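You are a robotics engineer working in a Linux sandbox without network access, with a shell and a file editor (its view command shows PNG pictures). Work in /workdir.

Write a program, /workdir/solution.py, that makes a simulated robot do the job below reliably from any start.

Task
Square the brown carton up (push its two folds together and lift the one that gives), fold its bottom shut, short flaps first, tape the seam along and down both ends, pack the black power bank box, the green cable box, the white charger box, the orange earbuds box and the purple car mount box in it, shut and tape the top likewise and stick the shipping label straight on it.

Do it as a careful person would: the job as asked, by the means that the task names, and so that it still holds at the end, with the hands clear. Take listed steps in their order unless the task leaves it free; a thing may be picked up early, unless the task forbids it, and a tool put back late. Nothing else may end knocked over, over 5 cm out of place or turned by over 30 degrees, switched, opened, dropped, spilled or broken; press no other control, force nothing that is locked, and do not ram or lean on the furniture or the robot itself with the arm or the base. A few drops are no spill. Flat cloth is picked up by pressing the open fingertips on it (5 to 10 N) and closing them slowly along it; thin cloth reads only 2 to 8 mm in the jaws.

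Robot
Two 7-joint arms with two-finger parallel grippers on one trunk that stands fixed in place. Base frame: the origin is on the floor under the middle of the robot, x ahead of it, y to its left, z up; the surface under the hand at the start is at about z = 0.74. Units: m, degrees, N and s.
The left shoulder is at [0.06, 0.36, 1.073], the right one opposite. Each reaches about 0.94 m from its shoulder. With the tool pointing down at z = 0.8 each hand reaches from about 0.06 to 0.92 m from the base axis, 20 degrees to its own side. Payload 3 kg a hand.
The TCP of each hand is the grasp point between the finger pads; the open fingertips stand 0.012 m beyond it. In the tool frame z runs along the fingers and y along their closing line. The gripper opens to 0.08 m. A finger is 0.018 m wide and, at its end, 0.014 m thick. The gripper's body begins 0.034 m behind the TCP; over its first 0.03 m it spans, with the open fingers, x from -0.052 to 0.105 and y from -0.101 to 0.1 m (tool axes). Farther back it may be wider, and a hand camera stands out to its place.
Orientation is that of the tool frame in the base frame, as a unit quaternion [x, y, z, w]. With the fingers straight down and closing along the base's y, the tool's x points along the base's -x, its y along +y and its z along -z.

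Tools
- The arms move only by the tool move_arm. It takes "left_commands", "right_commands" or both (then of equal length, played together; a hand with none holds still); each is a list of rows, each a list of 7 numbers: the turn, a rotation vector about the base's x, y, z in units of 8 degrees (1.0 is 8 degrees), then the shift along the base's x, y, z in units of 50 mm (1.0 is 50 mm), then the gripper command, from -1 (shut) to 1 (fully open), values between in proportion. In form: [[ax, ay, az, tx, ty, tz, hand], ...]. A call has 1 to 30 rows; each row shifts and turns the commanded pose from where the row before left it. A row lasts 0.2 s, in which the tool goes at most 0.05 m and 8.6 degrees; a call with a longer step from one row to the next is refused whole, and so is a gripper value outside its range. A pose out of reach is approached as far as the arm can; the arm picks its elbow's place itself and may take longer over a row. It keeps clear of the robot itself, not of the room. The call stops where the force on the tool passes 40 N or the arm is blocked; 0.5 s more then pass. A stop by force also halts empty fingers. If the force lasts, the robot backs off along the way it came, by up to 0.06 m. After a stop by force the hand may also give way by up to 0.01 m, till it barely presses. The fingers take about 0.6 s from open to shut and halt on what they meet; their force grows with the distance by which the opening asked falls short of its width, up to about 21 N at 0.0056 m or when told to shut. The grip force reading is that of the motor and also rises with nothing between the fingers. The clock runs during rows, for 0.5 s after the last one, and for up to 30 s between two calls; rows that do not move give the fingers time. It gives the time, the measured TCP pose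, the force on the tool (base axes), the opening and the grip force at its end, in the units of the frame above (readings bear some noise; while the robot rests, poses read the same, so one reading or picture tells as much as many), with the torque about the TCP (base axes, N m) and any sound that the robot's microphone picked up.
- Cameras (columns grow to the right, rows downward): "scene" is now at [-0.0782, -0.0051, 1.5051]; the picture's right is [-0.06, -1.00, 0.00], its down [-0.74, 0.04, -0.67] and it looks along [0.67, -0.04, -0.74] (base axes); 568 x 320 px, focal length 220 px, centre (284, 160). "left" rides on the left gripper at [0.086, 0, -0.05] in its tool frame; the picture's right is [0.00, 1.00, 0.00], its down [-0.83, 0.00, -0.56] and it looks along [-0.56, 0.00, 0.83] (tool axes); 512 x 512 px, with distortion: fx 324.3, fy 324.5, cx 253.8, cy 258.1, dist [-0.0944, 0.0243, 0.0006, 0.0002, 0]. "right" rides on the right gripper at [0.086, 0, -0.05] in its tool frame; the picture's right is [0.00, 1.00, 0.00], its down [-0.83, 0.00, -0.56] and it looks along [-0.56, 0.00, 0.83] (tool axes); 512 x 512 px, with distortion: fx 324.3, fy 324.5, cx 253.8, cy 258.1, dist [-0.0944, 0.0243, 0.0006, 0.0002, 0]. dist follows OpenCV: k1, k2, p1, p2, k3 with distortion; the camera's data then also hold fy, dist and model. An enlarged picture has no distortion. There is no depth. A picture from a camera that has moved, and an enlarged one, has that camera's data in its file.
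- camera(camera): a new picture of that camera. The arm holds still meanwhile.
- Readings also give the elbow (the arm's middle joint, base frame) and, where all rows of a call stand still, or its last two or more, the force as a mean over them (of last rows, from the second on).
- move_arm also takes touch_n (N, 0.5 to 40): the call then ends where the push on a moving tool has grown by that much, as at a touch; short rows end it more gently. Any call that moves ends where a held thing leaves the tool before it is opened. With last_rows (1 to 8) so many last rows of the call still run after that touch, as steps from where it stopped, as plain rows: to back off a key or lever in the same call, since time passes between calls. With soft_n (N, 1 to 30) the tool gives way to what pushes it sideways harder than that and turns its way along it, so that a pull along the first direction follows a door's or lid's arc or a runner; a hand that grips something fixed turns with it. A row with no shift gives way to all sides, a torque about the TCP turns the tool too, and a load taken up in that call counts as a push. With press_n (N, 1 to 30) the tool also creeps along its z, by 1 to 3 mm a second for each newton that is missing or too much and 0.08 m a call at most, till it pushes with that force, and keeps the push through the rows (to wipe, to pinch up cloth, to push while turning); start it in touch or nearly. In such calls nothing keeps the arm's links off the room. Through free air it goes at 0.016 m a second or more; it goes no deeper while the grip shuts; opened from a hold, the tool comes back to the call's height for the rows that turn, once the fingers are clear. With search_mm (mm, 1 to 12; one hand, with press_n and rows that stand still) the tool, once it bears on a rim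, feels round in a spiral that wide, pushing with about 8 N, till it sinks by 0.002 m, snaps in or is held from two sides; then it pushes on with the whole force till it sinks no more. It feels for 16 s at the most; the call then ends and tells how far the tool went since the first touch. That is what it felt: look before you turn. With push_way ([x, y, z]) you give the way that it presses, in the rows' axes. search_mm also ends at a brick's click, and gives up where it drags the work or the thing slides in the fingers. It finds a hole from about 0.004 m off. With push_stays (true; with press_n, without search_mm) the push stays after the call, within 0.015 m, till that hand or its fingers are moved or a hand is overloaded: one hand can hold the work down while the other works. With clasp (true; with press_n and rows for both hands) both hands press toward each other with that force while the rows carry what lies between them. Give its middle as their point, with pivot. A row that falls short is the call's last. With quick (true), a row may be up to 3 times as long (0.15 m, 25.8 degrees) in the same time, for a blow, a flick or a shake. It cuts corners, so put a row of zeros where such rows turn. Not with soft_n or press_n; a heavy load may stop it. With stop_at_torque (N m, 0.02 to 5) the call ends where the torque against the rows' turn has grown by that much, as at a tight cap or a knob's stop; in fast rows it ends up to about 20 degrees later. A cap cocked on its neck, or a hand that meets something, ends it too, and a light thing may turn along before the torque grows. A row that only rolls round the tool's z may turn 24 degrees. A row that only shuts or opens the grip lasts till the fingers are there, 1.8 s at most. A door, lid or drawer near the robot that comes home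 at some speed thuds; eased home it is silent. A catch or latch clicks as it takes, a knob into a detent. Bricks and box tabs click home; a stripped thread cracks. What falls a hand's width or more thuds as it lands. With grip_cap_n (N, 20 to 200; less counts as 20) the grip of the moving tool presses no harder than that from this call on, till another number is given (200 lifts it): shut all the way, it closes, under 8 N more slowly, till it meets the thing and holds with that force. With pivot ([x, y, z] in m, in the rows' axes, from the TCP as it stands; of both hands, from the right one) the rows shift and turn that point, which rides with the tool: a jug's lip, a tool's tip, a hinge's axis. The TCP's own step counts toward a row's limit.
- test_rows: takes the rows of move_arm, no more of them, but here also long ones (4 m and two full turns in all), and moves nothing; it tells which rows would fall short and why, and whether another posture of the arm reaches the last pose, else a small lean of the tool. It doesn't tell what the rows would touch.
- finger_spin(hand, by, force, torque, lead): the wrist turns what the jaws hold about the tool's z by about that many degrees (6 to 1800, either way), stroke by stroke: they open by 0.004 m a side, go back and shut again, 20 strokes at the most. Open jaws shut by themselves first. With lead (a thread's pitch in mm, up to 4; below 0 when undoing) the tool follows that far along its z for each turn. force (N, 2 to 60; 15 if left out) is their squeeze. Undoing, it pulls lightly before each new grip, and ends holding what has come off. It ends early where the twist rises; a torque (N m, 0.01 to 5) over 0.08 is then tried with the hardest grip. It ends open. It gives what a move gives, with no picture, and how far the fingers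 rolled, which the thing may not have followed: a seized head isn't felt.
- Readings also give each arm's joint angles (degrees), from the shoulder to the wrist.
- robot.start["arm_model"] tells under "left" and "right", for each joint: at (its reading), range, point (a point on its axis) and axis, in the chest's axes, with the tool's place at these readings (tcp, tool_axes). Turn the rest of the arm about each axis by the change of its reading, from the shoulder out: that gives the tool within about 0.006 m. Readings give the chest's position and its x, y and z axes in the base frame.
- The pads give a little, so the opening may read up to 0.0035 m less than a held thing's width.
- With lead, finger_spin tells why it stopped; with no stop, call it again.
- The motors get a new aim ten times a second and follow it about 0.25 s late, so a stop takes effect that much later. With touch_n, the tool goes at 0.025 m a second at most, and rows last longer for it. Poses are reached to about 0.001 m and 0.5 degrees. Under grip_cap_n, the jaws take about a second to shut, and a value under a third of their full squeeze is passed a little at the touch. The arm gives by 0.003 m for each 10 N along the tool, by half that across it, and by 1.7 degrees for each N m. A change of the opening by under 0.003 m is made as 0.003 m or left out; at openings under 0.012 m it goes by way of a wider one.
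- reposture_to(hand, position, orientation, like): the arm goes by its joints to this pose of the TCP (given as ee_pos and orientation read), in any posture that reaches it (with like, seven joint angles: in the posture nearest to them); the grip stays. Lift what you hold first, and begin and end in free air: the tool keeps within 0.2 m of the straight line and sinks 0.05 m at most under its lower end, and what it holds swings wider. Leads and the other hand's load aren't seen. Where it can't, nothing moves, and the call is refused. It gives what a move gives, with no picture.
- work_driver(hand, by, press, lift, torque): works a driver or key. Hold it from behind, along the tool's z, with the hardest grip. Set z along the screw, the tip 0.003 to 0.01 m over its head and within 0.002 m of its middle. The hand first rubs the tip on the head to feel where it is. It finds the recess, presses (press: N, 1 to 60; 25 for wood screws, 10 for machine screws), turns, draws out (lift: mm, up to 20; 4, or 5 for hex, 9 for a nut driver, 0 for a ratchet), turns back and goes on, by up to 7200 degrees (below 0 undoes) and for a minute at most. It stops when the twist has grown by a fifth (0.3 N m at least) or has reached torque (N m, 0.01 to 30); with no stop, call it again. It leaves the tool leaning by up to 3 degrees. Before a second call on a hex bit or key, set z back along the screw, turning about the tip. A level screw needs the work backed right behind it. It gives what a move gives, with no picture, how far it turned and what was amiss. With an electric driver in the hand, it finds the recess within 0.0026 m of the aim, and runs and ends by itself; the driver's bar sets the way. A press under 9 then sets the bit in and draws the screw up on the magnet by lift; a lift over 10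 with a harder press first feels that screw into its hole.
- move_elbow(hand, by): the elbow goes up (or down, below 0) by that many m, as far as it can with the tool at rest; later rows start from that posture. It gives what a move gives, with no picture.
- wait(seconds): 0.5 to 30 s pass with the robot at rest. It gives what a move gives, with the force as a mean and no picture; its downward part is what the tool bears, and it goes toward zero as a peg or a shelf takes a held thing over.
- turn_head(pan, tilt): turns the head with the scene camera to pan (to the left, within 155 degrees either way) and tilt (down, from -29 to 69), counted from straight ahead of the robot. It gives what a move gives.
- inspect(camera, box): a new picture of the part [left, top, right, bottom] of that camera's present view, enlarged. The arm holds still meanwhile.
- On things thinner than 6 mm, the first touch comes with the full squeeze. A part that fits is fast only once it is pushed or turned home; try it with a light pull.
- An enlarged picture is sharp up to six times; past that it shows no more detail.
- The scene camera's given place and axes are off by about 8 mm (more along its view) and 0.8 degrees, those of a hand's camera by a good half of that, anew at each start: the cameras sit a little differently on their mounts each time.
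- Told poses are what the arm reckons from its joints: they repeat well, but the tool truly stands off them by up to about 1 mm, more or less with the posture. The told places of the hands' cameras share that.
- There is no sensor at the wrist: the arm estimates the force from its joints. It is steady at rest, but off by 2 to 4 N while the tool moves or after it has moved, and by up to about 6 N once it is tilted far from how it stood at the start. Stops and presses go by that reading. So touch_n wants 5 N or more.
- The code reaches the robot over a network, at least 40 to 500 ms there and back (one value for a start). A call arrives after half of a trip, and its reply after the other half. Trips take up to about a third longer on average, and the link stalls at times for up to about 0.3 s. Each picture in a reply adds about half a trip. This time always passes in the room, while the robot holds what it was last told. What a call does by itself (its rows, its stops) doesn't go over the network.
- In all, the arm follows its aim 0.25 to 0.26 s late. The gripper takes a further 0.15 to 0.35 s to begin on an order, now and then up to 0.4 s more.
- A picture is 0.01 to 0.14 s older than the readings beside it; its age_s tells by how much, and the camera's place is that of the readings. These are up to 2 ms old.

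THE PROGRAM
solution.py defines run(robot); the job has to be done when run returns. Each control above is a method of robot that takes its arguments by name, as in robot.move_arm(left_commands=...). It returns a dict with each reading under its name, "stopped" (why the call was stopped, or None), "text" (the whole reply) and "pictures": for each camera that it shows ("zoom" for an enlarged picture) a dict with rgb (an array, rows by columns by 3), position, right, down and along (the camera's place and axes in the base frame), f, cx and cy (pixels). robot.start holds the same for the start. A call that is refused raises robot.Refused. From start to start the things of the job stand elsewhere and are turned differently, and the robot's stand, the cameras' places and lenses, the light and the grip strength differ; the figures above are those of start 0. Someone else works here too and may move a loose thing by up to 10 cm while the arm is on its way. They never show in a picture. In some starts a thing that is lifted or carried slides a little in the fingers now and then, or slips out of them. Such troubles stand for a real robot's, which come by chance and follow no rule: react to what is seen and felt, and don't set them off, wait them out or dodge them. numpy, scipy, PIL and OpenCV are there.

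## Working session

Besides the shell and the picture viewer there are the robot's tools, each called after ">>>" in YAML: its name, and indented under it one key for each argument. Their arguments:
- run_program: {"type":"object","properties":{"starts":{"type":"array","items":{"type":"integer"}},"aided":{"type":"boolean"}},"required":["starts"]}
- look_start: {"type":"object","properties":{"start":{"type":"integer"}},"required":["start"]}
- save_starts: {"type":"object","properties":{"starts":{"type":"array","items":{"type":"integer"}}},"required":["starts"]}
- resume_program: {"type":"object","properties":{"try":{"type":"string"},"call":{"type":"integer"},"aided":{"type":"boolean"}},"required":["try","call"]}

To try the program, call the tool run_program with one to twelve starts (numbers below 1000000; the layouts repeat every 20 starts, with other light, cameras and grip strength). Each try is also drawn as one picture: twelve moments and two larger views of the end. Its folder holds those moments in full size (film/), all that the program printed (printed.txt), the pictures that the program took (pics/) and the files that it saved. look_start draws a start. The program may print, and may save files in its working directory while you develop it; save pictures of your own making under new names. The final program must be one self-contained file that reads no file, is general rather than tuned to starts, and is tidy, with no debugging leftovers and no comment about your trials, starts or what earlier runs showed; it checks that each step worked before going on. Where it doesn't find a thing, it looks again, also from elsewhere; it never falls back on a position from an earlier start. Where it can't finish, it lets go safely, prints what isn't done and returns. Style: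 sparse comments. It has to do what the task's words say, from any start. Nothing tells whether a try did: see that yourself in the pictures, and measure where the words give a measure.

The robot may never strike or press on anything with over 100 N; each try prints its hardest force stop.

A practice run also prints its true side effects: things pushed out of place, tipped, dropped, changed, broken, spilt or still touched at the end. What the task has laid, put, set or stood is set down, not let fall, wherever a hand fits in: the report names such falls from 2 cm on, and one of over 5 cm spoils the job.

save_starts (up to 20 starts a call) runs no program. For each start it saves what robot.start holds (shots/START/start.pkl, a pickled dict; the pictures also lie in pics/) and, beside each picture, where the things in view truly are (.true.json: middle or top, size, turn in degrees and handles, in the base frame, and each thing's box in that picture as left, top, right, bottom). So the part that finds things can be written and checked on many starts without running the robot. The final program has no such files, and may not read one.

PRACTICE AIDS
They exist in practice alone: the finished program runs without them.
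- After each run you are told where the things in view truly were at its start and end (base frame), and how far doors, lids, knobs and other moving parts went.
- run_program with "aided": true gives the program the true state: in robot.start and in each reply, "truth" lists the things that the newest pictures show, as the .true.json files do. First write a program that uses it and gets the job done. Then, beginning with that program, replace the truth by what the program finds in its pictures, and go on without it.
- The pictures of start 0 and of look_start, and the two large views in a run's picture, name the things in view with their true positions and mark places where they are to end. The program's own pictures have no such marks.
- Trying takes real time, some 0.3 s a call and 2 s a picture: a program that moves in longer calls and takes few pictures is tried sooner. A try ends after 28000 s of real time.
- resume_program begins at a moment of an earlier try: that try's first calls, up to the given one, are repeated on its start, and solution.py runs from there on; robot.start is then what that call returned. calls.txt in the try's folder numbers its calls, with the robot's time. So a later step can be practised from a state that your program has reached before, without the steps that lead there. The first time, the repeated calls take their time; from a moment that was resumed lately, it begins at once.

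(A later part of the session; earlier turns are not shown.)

```bash
cd /workdir; sed -n 1,330p dev/p2_vision.py
```

```text
from p1_core import *

TABLE = 0.74
END, SIDE, HINGE, TOP = 0.1138, 0.0787, 0.077, 0.0025
ROLLER = np.array([0.1415, -0.0505, 0])
BOXES = {'black power bank box': (0.056, 0.1, 0.028), 'green cable box': (0.042, 0.1, 0.024),
         'white charger box': (0.052, 0.07, 0.034), 'orange earbuds box': (0.052, 0.052, 0.03),
         'purple car mount box': (0.05, 0.062, 0.034)}
CAMERAS = (*HANDS, 'scene')
# log green, log red over green, log blue over green; and their spreads
COLOURS = {'black': ((4.2, 0.02, 0), (0.6, 0.1, 0.1)), 'green': ((4.9, -0.6, -0.36), (0.7, 0.3, 0.2)),
           'white': ((5.5, 0.02, -0.02), (0.25, 0.07, 0.07)), 'orange': ((4.9, 0.52, -0.95), (0.7, 0.18, 0.3)),
           'purple': ((4.6, 0.38, 0.3), (0.7, 0.2, 0.16)), 'red': ((4.4, 0.8, -0.06), (0.7, 0.25, 0.12)),
           'brown': ((4.9, 0.23, -0.3), (0.4, 0.08, 0.09)), 'blue': ((5.1, -0.08, 0.06), (0.4, 0.06, 0.06))}


class View:
    """A picture with its camera's place; fix is the shift and turn by which the camera sits off its mount."""

    def __init__(self, camera, picture, fix=np.zeros(6), screens=()):
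        self.camera, self.rgb, self.screens = camera, picture['rgb'], list(screens)
        self.size = np.array(self.rgb.shape[1::-1])
        self.f = np.array([picture['f'], picture.get('fy') or picture['f']])
        self.centre = np.array([picture['cx'], picture['cy']]) - 0.5
        self.dist = np.zeros(5) if picture.get('dist') is None else np.array(picture['dist'], float)
        self.told = pose(picture['position'], np.column_stack([picture[k] for k in ('right', 'down', 'along')]))
        self.log = cv2.GaussianBlur(np.log(self.rgb.astype(np.float32) + 12), (0, 0), 0.7)
        self.mend(fix)

    def mend(self, fix):
        self.pose = self.told @ pose(fix[:3], Rotation.from_rotvec(fix[3:]).as_matrix())
        self.origin = self.pose[:3, 3]

    def pixels(self, points):
        """Where points show; those far out of the picture get a place outside it."""
        x, y, z = np.moveaxis((points - self.origin) @ self.pose[:3, :3], -1, 0)
        x, y = np.clip([x, y] / np.maximum(z, 1e-4), -1.7, 1.7)
        (k1, k2, p1, p2, _), r = self.dist, x * x + y * y
        s = 1 + r * (k1 + r * k2)
        return np.stack([x * s + 2 * p1 * x * y + p2 * (r + 2 * x * x), y * s + 2 * p2 * x * y + p1 * (r + 2 * y * y)], -1) * self.f + self.centre

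    def rays(self, pixels):
        xy = cv2.undistortPoints(((pixels - self.centre) / self.f)[:, None], np.eye(3), self.dist)[:, 0]
        return unit(np.c_[xy, np.ones(len(xy))])

    def shows(self, pixels, margin=2):
        return ((pixels > margin) & (pixels < self.size - 1 - margin)).all(-1)

    def sample(self, pixels):
        """Log colours at pixels (rows, columns, 2); not a number outside the picture."""
        return cv2.remap(self.log, pixels.astype(np.float32), None, cv2.INTER_LINEAR, borderValue=(np.nan,) * 3)


def calibrate(views):
    """How each camera sits off its mount: rays to features that two views share have to meet."""
    def features(view):
        found, looks = sift.detectAndCompute(cv2.cvtColor(view.rgb, cv2.COLOR_RGB2GRAY), None)
        if len(found) < 8:
            return np.zeros((2, 3)), np.zeros((2, 128))
        return view.rays(np.array([k.pt for k in found])), np.sqrt(looks / looks.sum(1, keepdims=True))

    def meet(a, ra, b, rb):
        n, d = np.cross(ra, rb), b - a
        s = np.sum(n * n, 1) + 1e-12
        ta, tb = (np.sum(np.cross(d, r) * n, 1) / s for r in (rb, ra))
        return np.sum(d * n, 1) / np.sqrt(s) / (np.hypot(ta, tb) + 1e-9), ta, tb

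    def placed(poses, index, rays):
        return poses[index, :3, 3], np.einsum('nij,nj->ni', poses[index, :3, :3], rays)

    def misses(x):
        for view in views:
            view.mend(x.reshape(3, 6)[CAMERAS.index(view.camera)])
        poses = np.array([view.pose for view in views])
        return meet(*placed(poses, first, ra), *placed(poses, second, rb))[0]

    sift, pairs = cv2.SIFT_create(1200, contrastThreshold=0.015, enable_precise_upscale=True), []
    seen = [features(view) for view in views]
    for i, j in combinations(range(len(views)), 2):
        A, B, alike = views[i].told, views[j].told, seen[i][1] @ seen[j][1].T
        best, top = alike.argmax(1), np.partition(alike, -2)[:, -2:]
        ok = (alike.argmax(0)[best] == np.arange(len(best))) & (1 - top[:, 1] < 0.7 * (1 - top[:, 0]))
        ra, rb = seen[i][0][ok], seen[j][0][best[ok]]
        miss, ta, tb = meet(A[:3, 3], ra @ A[:3, :3].T, B[:3, 3], rb @ B[:3, :3].T)
        ok = (abs(miss) < 0.03) & (np.minimum(ta, tb) > 0.17) & (ta < 2)
        if apart(A, B)[0] > 0.04 and ok.sum() >= 6:
            pairs += [(i, j, a, b, min(1, 5 / np.sqrt(ok.sum()))) for a, b in zip(ra[ok], rb[ok])]
    if len(pairs) < 200:
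        raise Stuck('the cameras share too little to be calibrated')
    first, second, ra, rb, weight = map(np.array, zip(*pairs))
    x, spread = np.zeros(18), np.repeat([0.003, 0.005, 0.003, 0.005, 0.006, 0.009], 3)
    for scale in (0.01, 0.004, 0.002, 0.0015):
        def costs(x):
            e = misses(x) / scale
            return np.r_[weight * np.sign(e) * np.sqrt(np.log1p(e * e)), x / spread]
        x = least_squares(costs, x, x_scale=spread, max_nfev=8).x
    misses(x)
    return dict(zip(CAMERAS, x.reshape(3, 6)))


# ---- models: lists of prisms, each a pose and a shape (half sizes; a round one has no width)

def block(T, x, y, z):
    low, high = np.array([x, y, z], float).T
    return T @ pose((low + high) / 2), tuple((high - low) / 2)


def disc(T, x, y, radius, z):
    return T @ pose([x, y, np.mean(z)]), (radius, 0, np.ptp(z) / 2)


@lru_cache(maxsize=500)
def outline(shape):
    """A prism's edges in short pieces, and the normals and offsets of its faces."""
    a, b, h = shape
    if b:
        corners = np.array([[a, b], [-a, b], [-a, -b], [a, -b]])
    else:
        corners = a * np.column_stack([f(np.linspace(0, 360, 16 if a > 0.02 else 8, endpoint=False)) for f in (cosd, sind)])
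    after = np.roll(corners, -1, 0)
    lines = [((*p, z), (*q, z)) for p, q in zip(corners, after) for z in {h, -h}]
    lines += [((*p, -h), (*p, h)) for p in corners if b]
    pieces = []
    for p, q in np.array(lines):
        if norm(q - p) > 0.007:
            marks = np.linspace(p, q, int(norm(q - p) / 0.025) + 2)
            pieces += zip(marks, marks[1:])
    normals = np.cross(unit(np.c_[after - corners, np.zeros(len(corners))]), Z)
    return np.array(pieces), np.vstack([normals, Z, -Z]), np.r_[np.sum(normals[:, :2] * corners, 1), h, h]


def pieces_of(solids):
    return np.concatenate([at(T, outline(shape)[0]) for T, shape in solids])


def hidden(origin, points, solids):
    covered, reach = np.zeros(len(points), bool), norm(points - origin, axis=1)
    for T, shape in solids:
        _, normals, offsets = outline(shape)
        normals = normals @ T[:3, :3].T
        rate = unit(origin - points) @ normals.T
        t = (offsets - (points - T[:3, 3]) @ normals.T) / np.where(rate == 0, 1e-9, rate)
        enter, leave = np.where(rate < 0, t, 0).max(1), np.where(rate < 0, np.inf, t).min(1)
        covered |= np.minimum(leave, reach) - np.maximum(enter, 0) > 0.001
    return covered


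def panel(T, length, inset, upper, lower):
    """A wall of the carton with its flaps; T is at its upper rim, with x outward."""
    thick, wide = (-0.0018, 0.0018), (0.0025 - length / 2, length / 2 - 0.0025)
    return [block(T, thick, (-length / 2, length / 2), (inset - 0.101, -inset)),
            block(T @ pose(-inset * Z, turn(Y, -upper)), thick, wide, (0, 0.0755)),
            block(T @ pose((inset - 0.101) * Z, turn(Y, lower)), thick, wide, (-0.0755, 0))]


def carton_model(K, shear, flaps, lower):
    """The flaps are the left, right, near and far one; lower is the fold of those underneath."""
    across = 0.0767 * np.array([-sind(shear), cosd(shear), 0])
    walls = ((across, 90, 0.2215, 0), (-across, -90, 0.2215, 0),
             (-0.1115 * X, 180 + shear, 0.151, 0.004), (0.1115 * X, shear, 0.151, 0.004))
    return [solid for (p, yaw, length, inset), flap in zip(walls, flaps)
            for solid in panel(K @ flat(*p, yaw), length, inset, flap, lower)]


def blank_model(C):
    walls = ((0, 0.0018, 0.2215, 0), (-0.186, 0.0042, 0.149, 0.004), (-0.149, 0.0108, 0.2215, 0), (0.036, 0.008, 0.149, 0.004))
    return [solid for y, z, length, inset in walls for solid in panel(C @ pose([0.0505, y, z], turn(Y, 90)), length, inset, 0, 0)]


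def gun_model(G):
    return [block(G, (-0.1525, -0.0235), (-0.027, -0.006), (-0.015, 0.015)), disc(G, 0.036, 0.0095, 0.0535, (-0.023, 0.025)),
            disc(G, 0.036, 0.0095, 0.037, (0.025, 0.0255)), disc(G, *ROLLER[:2], 0.012, (-0.025, 0.026))]


def slab(T, size):
    """A block whose top has its middle at T."""
    return block(T, (-size[1] / 2, size[1] / 2), (-size[0] / 2, size[0] / 2), (-size[2], 0))


def box_model(B, size):
    """A box, and the patterned band at the near end of its top."""
    return [slab(B, size), slab(B @ pose(-0.43 * size[1] * X), (size[0], 0.14 * size[1], 0))]


def label_model(L, bend):
    """The outline of a label that hangs from its near end."""
    def across(T):
        return block(T, (0, 1e-5), (-0.038, 0.038), (0, 0))

    T = L @ pose(-0.057 * X)
    lines = [across(T)]
    for share in (0, 0.2, 0.41, 0.2, 0.13, 0.06):
        T = T @ pose(R=turn(Y, bend * share))
        lines += [block(T, (0, 0.019), (y, y + 1e-5), (0, 0)) for y in (-0.038, 0.038)]
        T = T @ pose(0.019 * X)
    return lines + [across(T)]


def moved(T, p):
    return T @ flat(p[0], p[1], 0, p[2])


# ---- fitting

def edges_near(views, model, p, spans, reach):
    """For each piece of edge in sight: the picture's contrast across it, and the pixels it shifts with each parameter."""
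    solids = model(p)
    ends = pieces_of(solids)
    middles = np.array([ends.mean(1)] + [pieces_of(model(p + 0.01 * step)).mean(1) for step in np.diag(spans)])
    found = []
    for view in views:
        pixels = view.pixels(ends)
        along = pixels[:, 1] - pixels[:, 0]
        ok = view.shows(pixels).all(1) & (norm(along, axis=1) > 3.5)
        ok[ok] = ~hidden(view.origin, middles[0, ok], solids + view.screens)
        if ok.any():
            normals, shifts = unit(along[ok]) @ [[0, 1], [-1, 0]], view.pixels(middles[:, ok])
            spots = view.pixels(np.linspace(*ends[ok].swapaxes(0, 1), 8, axis=1)[:, 1:-1])
            found.append((view, spots, normals, 100 * np.einsum('kni,ni->nk', shifts[1:] - shifts[0], normals)))
    if not found:
        return np.zeros((0, 3)), np.zeros((0, len(p)))
    slopes = np.concatenate([f[3] for f in found])
    radius = int(min(70, 5 + reach * np.percentile(norm(slopes, axis=1), 90)))
    steps, contrast = np.arange(-radius - 1, radius + 2), []
    for view, spots, normals, _ in found:
        line = spots[:, :, None] + normals[:, None, None] * steps[:, None]
        colours = view.sample(line.reshape(len(line), -1, 2)).reshape(*line.shape[:3], 3).mean(1)
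        contrast.append(np.nan_to_num(norm(colours[:, 2:] - colours[:, :-2], axis=-1)))
    return np.concatenate(contrast), slopes


def fit(views, model, guess, spans, reaches=(1, 0.35, 0, 0)):
    """Moves a model's edges onto those in the views, within spans of the guess. Gives also the share that met one."""
    guess, spans = np.array(guess, float), np.array(spans, float)
    u, n, share = np.zeros(len(guess)), len(guess), 0
    for reach in reaches:
        contrast, slopes = edges_near(views, model, guess + u * spans, spans, reach)
        if len(slopes) < 4:
            return guess, 0
        rows, t = np.arange(len(slopes)), np.arange(contrast.shape[1]) - contrast.shape[1] // 2
        before, after = np.roll(contrast, 1, 1), np.roll(contrast, -1, 1)
        peaks = contrast ** 2 / (contrast ** 2 + 0.1 ** 2) * ((contrast >= before) & (contrast > after))
        peaks[:, [0, -1]] = 0
        step = np.zeros(n)
        if reach:
            # try a grid of poses, then each joint of the model by itself
            ramp = t / (2.5 + 0.3 * reach * norm(slopes, axis=1))[:, None]
            near = np.maximum(np.maximum.accumulate(peaks + ramp, 1) - ramp, np.maximum.accumulate((peaks - ramp)[:, ::-1], 1)[:, ::-1] + ramp)
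            grid = np.array(list(product(np.linspace(-1, 1, 9), repeat=min(n, 3)))) @ np.eye(n)[:3]
            for moves in [grid] + [np.outer(np.linspace(-1, 1, 17), axis) for axis in np.eye(n)[3:]] + [0.25 * grid]:
                tries = step + reach * moves
                index = np.clip(np.rint(tries @ slopes.T).astype(int) - t[0], 0, len(t) - 1)
                step = tries[np.argmax(np.maximum(near[rows, index], 0).sum(1) - 0.5 * np.sum((u + tries) ** 2, 1))]
        else:
            exact = t + 0.5 * (after - before) / np.maximum(2 * contrast - before - after, 1e-6)
            for width in (3, 2, 1.5):
                pull = peaks * np.exp(-0.5 * ((exact - (slopes @ step)[:, None]) / width) ** 2)
                weight, goal = pull.max(1), exact[rows, pull.argmax(1)]
                step = np.linalg.solve(slopes.T * weight @ slopes + 4 * np.eye(n), slopes.T @ (weight * goal) - 4 * u)
            share = weight.mean()
        u += step
    return guess + u * spans, share


def search(views, model, guess, spans, rings=1, merit=lambda solids: 0):
    """The best fit from a grid of guesses over the first two parameters, and its score."""
    def scored(start, *reaches):
        p, share = fit(views, model, start, spans, *reaches)
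        return p, share + merit(model(p))

    grid = np.array(list(product(range(-rings, rings + 1), repeat=2))) @ np.diag(spans)[:2] * 1.25
    return scored(max((scored(guess + offset) for offset in grid), key=lambda f: f[1])[0], (0.35, 0, 0))


def standing_out(views, solid):
    """How well a block's outline parts one even ground from other colours inside it."""
    (T, half), scores = solid, []
    for view in views:
        rims = []
        for margin in (0.005, -0.004):
            corners = view.pixels(at(T, np.array(list(product(SIDES, repeat=3))) * np.add(half, [margin, margin, 0])))
            hull = cv2.convexHull(corners.astype(np.float32))[:, 0]
            spots = np.concatenate([np.linspace(p, q, int(norm(q - p) / 3) + 1) for p, q in zip(hull, np.roll(hull, 1, 0))])
            rims.append(tones(view.sample(spots[None])[0]))
        if not np.isnan(rims[0]).any() and not hidden(view.origin, T[None, :3, 3], view.screens)[0]:
            outer, inner = (np.exp(-0.5 * np.sum(((rim - np.median(rims[0], 0)) / [0.35, 0.06, 0.06]) ** 2, 1)) for rim in rims)
            scores.append(outer.mean() - inner.mean())
    return np.mean(scores) if scores else 0


class Plan:
    """A part of the table as seen from above, for things of one height: the median of all views."""
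    CELL = 0.0025

    def __init__(self, views, z, xs, ys):
        self.z, self.corner, layers = z, np.array([xs[0], ys[0]]), []
        coarse = [int(np.ptp(r) / self.CELL / 4) + 1 for r in (xs, ys)]
        grid = np.dstack(np.meshgrid(*[np.arange(n) * 4 + 1.5 for n in coarse])) * self.CELL + self.corner
        points = np.dstack([grid, np.full(grid.shape[:2], z)])
        for view in views:
            pixels = view.pixels(points).astype(np.float32)
            pixels[hidden(view.origin, points.reshape(-1, 3), view.screens).reshape(grid.shape[:2])] = np.nan
            layers.append(view.sample(np.nan_to_num(cv2.resize(pixels, None, fx=4, fy=4), nan=-9)))
        layers = np.sort(layers, 0)
        count = np.sum(~np.isnan(layers), 0)[None]
        self.log = sum(np.take_along_axis(layers, k // 2, 0)[0] for k in (count - 1, count)) / 2

    @staticmethod
    def edges(image, axis, along):
        """How plain an edge is that lies across that axis, over a stretch of along."""
        rise = np.nan_to_num(np.roll(image, 1, axis) - np.roll(image, -1, axis))[..., :3]
        rise = cv2.transform(cv2.blur(rise, np.minimum(along, 9)) ** 2, np.ones((1, 3)))
        return cv2.blur(cv2.dilate(rise / (rise + 0.1 ** 2), None), along)

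    def front(self):
        """The x of the plainest edge that runs from side to side."""
        rise = norm(np.nan_to_num(self.log[:, 4:] - self.log[:, :-4]), axis=-1)
        return self.corner[0] + self.CELL * (2 + np.argmax(np.percentile(rise, 35, axis=0)))

    def find(self, size, yaws, colour, keep=3):
        """The likeliest poses of a rectangle, by its edges and its colour."""
        (w, l), whole, found = np.rint(np.array(size[:2]) / self.CELL).astype(int), np.array(self.log.shape[1::-1]), []
        image = np.dstack([self.log, np.nan_to_num(likeness(self.log, colour))])
        for yaw in yaws:
            R = turn(Z, yaw)[:2, :2]
            box = np.ceil(abs(R.T) @ whole).astype(int)
            M = np.c_[R, whole / 2 - R @ box / 2]
            turned = cv2.warpAffine(image, M, box, flags=cv2.INTER_LINEAR | cv2.WARP_INVERSE_MAP, borderValue=(np.nan,) * 3 + (0,))
            inside, around = (cv2.boxFilter(turned[..., 3], -1, (l + k, w + k), normalize=False) for k in (0, 8))
            score = 4 * (inside / (l * w) - (around - inside) / (8 * (l + w + 8)))
```

```bash
cd /workdir; sed -n 330,620p dev/p2_vision.py
```

```text
            score = 4 * (inside / (l * w) - (around - inside) / (8 * (l + w + 8)))
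            for axis, along, half in ((1, (1, w), l // 2), (0, (l, 1), w // 2)):
                side = self.edges(turned, axis, along)
                score += np.roll(side, half, axis) + np.roll(side, -half, axis)
            for _ in range(keep):
                _, best, _, spot = cv2.minMaxLoc(score)
                found.append((best, flat(*(M @ [*spot, 1] * self.CELL + self.corner), self.z, yaw)))
                cv2.circle(score, spot, 6, 0, -1)
        kept = []
        for _, T in sorted(found, key=lambda f: -f[0]):
            if len(kept) < keep and not any(close(T, other, 0.015, 20) for other in kept):
                kept.append(T)
        return kept


def tones(log):
    r, g, b = np.moveaxis(log, -1, 0)
    return np.stack([g, r - g, b - g], -1)


def likeness(log, colour):
    """How near log colours are to a colour, from 0 to 1."""
    middle, spread = np.array(COLOURS[colour], np.float32)
    return np.exp(-0.5 * np.sum(((tones(log) - middle) / spread) ** 2, -1))


def arm_model(arm, joints, T, gap):
    """Rough shapes of an arm that may hide things."""
    points = arm.chain(joints)[1]
    limbs = [disc(pose(p, aim(q - p, [0.3, 0.5, 0.8])), 0, 0, 0.062, (-0.05, round(norm(q - p), 2) + 0.05))
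             for p, q in ((points[1], points[3]), (points[3], points[5]))]
    fingers = [block(T @ pose(s * gap / 2 * Y, turn(Z, 90 - 90 * s)), (-0.011, 0.011), (0, wide), z)
               for s in SIDES for wide, z in ((0.017, (-0.012, 0.013)), (0.028, (-0.04, -0.012)))]
    return limbs + fingers + [block(T, (-0.033, 0.028), (-0.103, 0.103), (-0.11, -0.034)), disc(T, 0, 0, 0.055, (-0.3, -0.11))]


def across_seam(view, K, x, z):
    """The colours on a line that crosses the seam's at x, z."""
    middle = np.array([x, 0, z])
    if hidden(view.origin, at(K, [middle]), view.screens + [slab(K, (2 * SIDE, 2 * END - 0.004, 0.1))])[0]:
        return np.zeros((51, 3))
    points = middle + np.linspace(-0.005, 0.005, 7)[:, None, None] * (X if z > 0 else Z) + np.linspace(-0.05, 0.05, 51)[:, None] * Y
    return view.sample(view.pixels(at(K, points))).mean(0)


def tape_edges(row):
    """The contrast of two edges a tape's width apart."""
    step = np.nan_to_num(norm(row[4:] + row[3:-1] - row[1:-3] - row[:-4], axis=1)) / 2
    return max(np.minimum(step[:-k], step[k:]).max() for k in (23, 24, 25))


class Thing:
    """Something on the table: a coloured rectangle at some height gives guesses, its model the exact place."""
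    SPANS = (0.012, 0.008, 4)

    def __init__(self, name, colour, size, z, least, model=None, offsets=(pose(),), yaws=range(-42, 43, 3)):
        self.name, self.colour, self.size, self.z, self.least = name, colour, size, z, least
        self.model, self.offsets, self.yaws = model or (lambda T: [slab(T, size)]), offsets, yaws
        self.place = None

    def near(self, views, T, rings=1, **options):
        p, score = search(views, lambda p: self.model(moved(T, p)), np.zeros(3), self.SPANS, rings, **options)
        return moved(T, p), score

    def within(self, views, xs, ys, rings=0):
        guesses = Plan(views, self.z, xs, ys).find(self.size, self.yaws, self.colour)
        return max((self.near(views, T @ offset, rings) for T in guesses for offset in self.offsets), key=lambda f: f[1])

    def take(self, place, score):
        if score < self.least:
            raise Stuck(f'the {self.name} is not in sight')
        self.place = place
        return place


class Box(Thing):
    def __init__(self, name, mat):
        size, self.mat = BOXES[name], mat
        super().__init__(name, name.split()[0], size, mat.z + size[2], 0.85, partial(box_model, size=size),
                         (pose(), flat(0, 0, 0, 180)), range(-90, 90, 6))

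    def near(self, views, T, rings=1):
        on_mat = (abs(at(inv(self.mat.place), T[:3, 3])[:2]) < np.divide(self.mat.size[1::-1], 2)).all()
        T = flat(*T[:2, 3], (self.mat.z if on_mat else TABLE) + self.size[2], yaw_of(T))
        return super().near(views, T, rings, merit=lambda solids: standing_out(views, solids[0]))

    def within(self, views, xs, ys, rings=1):
        return super().within(views, xs, ys, rings)


class Gun(Thing):
    # roll, pitch and height of the handle: lying properly, upside down, on its roller, on its roll
    RESTS = ((0, 0, 0.029), (180, 0, 0.026), (90, 7, 0.018), (-90, 21, 0.033))

    def __init__(self):
        offsets = [flat(0, 0, height - 0.045, yaw) @ pose(R=turn(Y, -pitch) @ turn(X, roll)) @ pose([0.088, 0.0165, 0])
                   for roll, pitch, height in self.RESTS for yaw in (0, 180)]
        super().__init__('tape gun', 'red', (0.025, 0.13), TABLE + 0.045, 0.55, gun_model, offsets, range(-90, 90, 5))

    def near(self, views, T, rings=1):
        def placed(p):
            return pose(T[:3, 3] + p[[0, 1, 3]], turn(Z, p[2]) @ turn(X, p[4]) @ turn(Y, p[5]) @ T[:3, :3])

        if T[2, 2] > 0.999:
            return super().near(views, T, rings)
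        p, share = search(views, lambda p: gun_model(placed(p)), np.zeros(6), (0.018, 0.018, 7, 0.004, 4, 4), rings)
        return placed(p), share - 0.04


class Eyes(Rig):
    """Knows where things are. K is the carton's frame: at the middle of its upper rim, x along the seam."""
    # x, y, z, yaw and pitch of the left hand; the right one mirrors them
    LOOKOUTS = ((0.38, 0.45, 1.15, 0, 0), (0.58, 0.33, 1.07, 170, 15), (0.55, 0.3, 1.05, 90, 25),
                (0.5, 0.3, 1.05, 45, -15), (0.52, 0.3, 1.05, 0, 25), (0.38, 0.2, 1.15, 0, 0))

    def __init__(self, robot):
        super().__init__(robot)
        self.head, self.fix = View('scene', robot.start['pictures']['scene']), dict.fromkeys(CAMERAS, np.zeros(6))
        self.mat = Thing('mat', 'blue', (0.23, 0.33, 0.008), TABLE + 0.008, 0.5)
        self.blank = Thing('flat carton', 'brown', (0.37, 0.253), TABLE + 0.009, 0.37, blank_model, [pose([0, 0.075, -0.009])])
        self.gun = Gun()
        self.label = Thing('label', 'white', (0.076, 0.114, 0), TABLE + 0.0755, 0.6)
        self.boxes = [Box(name, self.mat) for name in BOXES]

    def look(self, *hands, centre=None, half=0.17):
        """Views from those hands, and from the head round a centre."""
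        pictures = [(h, self.call('camera', camera=h)['pictures'][h]) for h in hands]
        if centre is not None:
            reach = half * self.head.f / norm(centre - self.head.origin) * self.head.size / self.head.size[1]
            middle = np.clip(self.head.pixels(np.array(centre)), 20, self.head.size - 20)
            box = np.clip([middle - reach, middle + reach], 0, self.head.size).astype(int).ravel().tolist()
            pictures.append(('scene', self.call('inspect', camera='scene', box=box)['pictures']['zoom']))
        arms = [s for h in HANDS for s in arm_model(self.arms[h], self.joints(h), self.tcp(h), self.gap(h))]
        return [View(camera, picture, self.fix[camera], arms) for camera, picture in pictures]

    def tour(self, hands, lookouts, up=0):
        views = []
        for x, y, z, yaw, pitch in lookouts:
            self.go(**{h: pose([x, s * y, z + up], turn(Z, -s * yaw) @ turn(Y, pitch) @ DOWN) for h, s in zip(HANDS, SIDES) if h in hands})
            views += self.look(*hands)
        return views

    def survey(self):
        views = []
        for up in (0, 0.06):
            views += self.tour(HANDS, self.LOOKOUTS[:1], up)
            for centre in ([0.6, 0.25, 0.76], [0.6, -0.25, 0.76], [0.85, 0.05, 0.85]):
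                views += self.look(centre=centre, half=0.2 + up)
            views += self.tour(HANDS, self.LOOKOUTS[1:], up)
            try:
                return self.take_stock(views)
            except Stuck:
                if up:
                    raise

    def take_stock(self, views):
        self.fix = calibrate(views)
        M = self.mat.take(*self.mat.within(views, (0.2, 1), (0, 0.75)))
        x, y = M[:2, 3]
        self.edge = Plan(views, TABLE, (max(x - 0.33, 0.25), x - 0.14), (-0.45, 0.5)).front() - 0.002
        xs = self.edge - 0.08, self.edge + 0.45
        self.bound = at(M, [self.edge + 0.12 - x, -self.mat.size[0] / 2, 0])[1]
        self.lane = np.clip(0, self.bound - 0.27, self.bound - 0.21)
        self.blank.take(*self.blank.within(views, xs, (y - 0.7, y - 0.03)))
        self.home = self.gun.take(*self.gun.within(views, xs, (-0.75, y - 0.3)))
        self.label.take(*self.label.within(views, xs, (-0.8, self.home[1, 3] + 0.05)))
        for box in self.boxes:
            box.take(*box.within(views, (x - 0.22, x + 0.22), (y - 0.17, y + 0.17)))

    def see(self, thing, *hands, half=None):
        """Looks for a thing where it was; if it is not plainly there, round about."""
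        x, y, z = thing.place[:3, 3]
        views = self.look(*hands, centre=half and [x, y, z], half=half)
        found = thing.near(views, thing.place)
        if found[1] < 1.2 * thing.least or not close(found[0], thing.place, 0.01, 6):
            views += self.look(centre=[x, y, z], half=0.25)
            reach = 0.13 + max(thing.size)
            found = max(thing.near(views, found[0]), thing.within(views, (x - reach, x + reach), (y - reach, y + reach)), key=lambda f: f[1])
        return thing.take(*found)

    def find(self, thing, h):
        """Looks for a thing from where a hand is; failing that, from several places all over its side of the table."""
        with suppress(Stuck):
            return self.see(thing, h, half=0.17)
        self.one(h, raised(self.cmd[h], 1.0))
        views = self.tour([h], self.LOOKOUTS[:1]) + self.look(centre=thing.place[:3, 3], half=0.3)
        views += self.tour([h], self.LOOKOUTS[2:5], 0.03)
        ys = (-0.3, 0.75) if h == 'left' else (-0.8, 0.3)
        return thing.take(*thing.within(views, (self.edge - 0.08, self.edge + 0.5), ys))

    def is_still_there(self, thing, h):
        T, views = thing.place, self.look(h, centre=thing.place[:3, 3])
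        p, share = fit(views, lambda p: thing.model(moved(T, p)), np.zeros(3), (0.008, 0.006, 4))
        return share > 0.48 and close(moved(T, p), T, 0.007, 6)

    def see_tube(self, T):
        """The opened carton lies on a short wall and leans; T is its middle once it is pushed upright."""
        def model(p):
            R = turn(X, p[3]) @ np.column_stack([Z, Y, -X])
            return carton_model(moved(T, p) @ pose([-0.0505, -0.007 - 0.1115 * sind(p[3]), 0.1115 * (cosd(p[3]) - 1)], R), p[3], [0] * 4, 0)

        views = self.look(*HANDS, centre=T[:3, 3])
        for rings in (1, 4):
            p, share = search(views, model, np.array([0, 0, 0, -18]), (0.015, 0.015, 4, 10), rings)
            if share > 0.48:
                return moved(T, p)
        raise Stuck('the carton has not opened to a tube')

    def see_carton(self, *expected, hands=HANDS):
        """Finds the carton; its flaps may stand anywhere between as they were and as expected."""
        def model(p):
            return carton_model(moved(K, p), p[3], p[4:], 0 if K[2, 3] > TABLE + 0.14 else 90)

        K, spans, expected = self.K, (0.02, 0.02, 6, 3, 12, 12, 12, 12), np.r_[expected, self.flaps[len(expected):]]
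        others = [(4 + k, angle) for k, (a, b) in enumerate(zip(self.flaps, expected))
                  for angle in np.linspace(a, b, int(abs(a - b) / 22) + 1, endpoint=False)]
        views = self.look(*hands, centre=K[:3, 3])
        for rings in (1, 4):
            p, share = search(views, model, np.r_[0, 0, 0, 0, expected], spans, rings)
            for k, angle in others:
                if abs(angle - p[k]) > 12:
                    other, better = fit(views, model, np.where(np.arange(8) == k, angle, p), np.r_[np.divide(spans[:4], 8), spans[4:]], (1, 0))
                    if better > share + 0.02:
                        p, share = other, better
            if share > 0.53 and norm(p[:2]) < 0.025:
                break
            views += self.look(centre=K[:3, 3], half=0.25) if rings == 1 else []
        if share < 0.43:
            raise Stuck('the carton is not in sight')
        self.K, self.flaps = moved(K, p), list(p[4:])
        return views

    def in_hand(self, droop=None):
        """The TCP in the gun's frame."""
        return pose(self.held, turn(Y, -(self.droop if droop is None else droop)) @ DOWN)

    def see_held_gun(self):
        def model(p):
            return gun_model(T @ inv(pose([p[1], p[4] - 0.0165, p[2]], turn(Z, -p[3]) @ turn(Y, -p[0]) @ DOWN)))

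        T, (u, _, w) = self.tcp('right'), self.held
        views = self.look('right', centre=(T @ inv(self.in_hand()))[:3, 3], half=0.22)
        fits = [fit(views, model, [droop, u + du, w, 0, 0], (8, 0.008, 0.005, 0.7, 0.002))
                for droop in (self.droop, -15, 0, 12, 24) for du in (0, -0.01)]
        p, share = max(fits, key=lambda f: f[1])
        if share < 0.45 or not self.holds('right', 0.022):
            raise Stuck('the tape gun does not sit in the hand')
        self.held, self.droop = np.array([p[1], -0.0165, p[2]]), p[0]

    def sees_inside(self, box, views):
        """Whether the carton's mouth shows enough of a box's colour."""
        x, y = np.meshgrid(np.arange(-0.1, 0.1, 0.0025), np.arange(-0.06, 0.07, 0.0025))
        points = at(self.K, np.dstack([x, y, np.full_like(x, -0.05)]))
        areas = [np.sum(likeness(view.sample(view.pixels(points)), box.colour) > 0.3) * 0.0025 ** 2 for view in views]
        return max(areas) > 0.18 * box.size[0] * box.size[1]

    def see_tape(self):
        """Whether the flaps stay shut, and whether tape shows at each of some spots along the seam and down the ends."""
        self.flaps[:2] = 50, 50
        views = self.see_carton(90, 90)
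        along = [(x, 0.003) for x in np.linspace(-0.1, 0.1, 9)]
        rows = [across_seam(views[2], self.K, *spot) for spot in along]
        if any(row[20:31].mean() < min(row[:6].mean(), row[-6:].mean()) - 0.45 for row in rows):
            self.flaps[:2] = np.minimum(self.flaps[:2], 55)
            return False, [False]
        self.flaps = [90] * 4
        self.go(self.K @ pose([0.095, 0.12, 0.08], aim(-Z, X + 0.7 * Y)), over=self.K[2, 3] + 0.16)
        views += self.look('left')
        self.park('left')
        return True, [max(tape_edges(across_seam(view, self.K, *spot)) for view in views) > 0.075
                      for spot in along + list(product((-END, END), (-0.015, -0.033)))]

    def see_held_label(self, S):
        """How the label hangs off the place S that it is meant for."""
        def model(p):
            return label_model(S @ flat(p[0], p[1], p[4], p[2]) @ pose(R=turn(X, p[5])), p[3])

        views = self.look('left', centre=S[:3, 3], half=0.12)
        p, share = max((search(views, model, np.array([0, 0, yaw, 21, 0.044, -16.5]), (0.005, 0.005, 5, 4, 0.002, 2))
                        for yaw in (0, -10, 10)), key=lambda f: f[1])
        if share < 0.55:
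            raise Stuck('the label is not in the hand')
        return flat(p[0], p[1], 0, p[2]) if share > 0.78 else pose()

    def see_stuck_label(self, S):
        T, share = self.label.near(self.look('left', centre=S[:3, 3], half=0.12), S)
        if share < 0.55 or not close(T, S, 0.02, 8):
            raise Stuck('the label does not lie straight on the carton')
```

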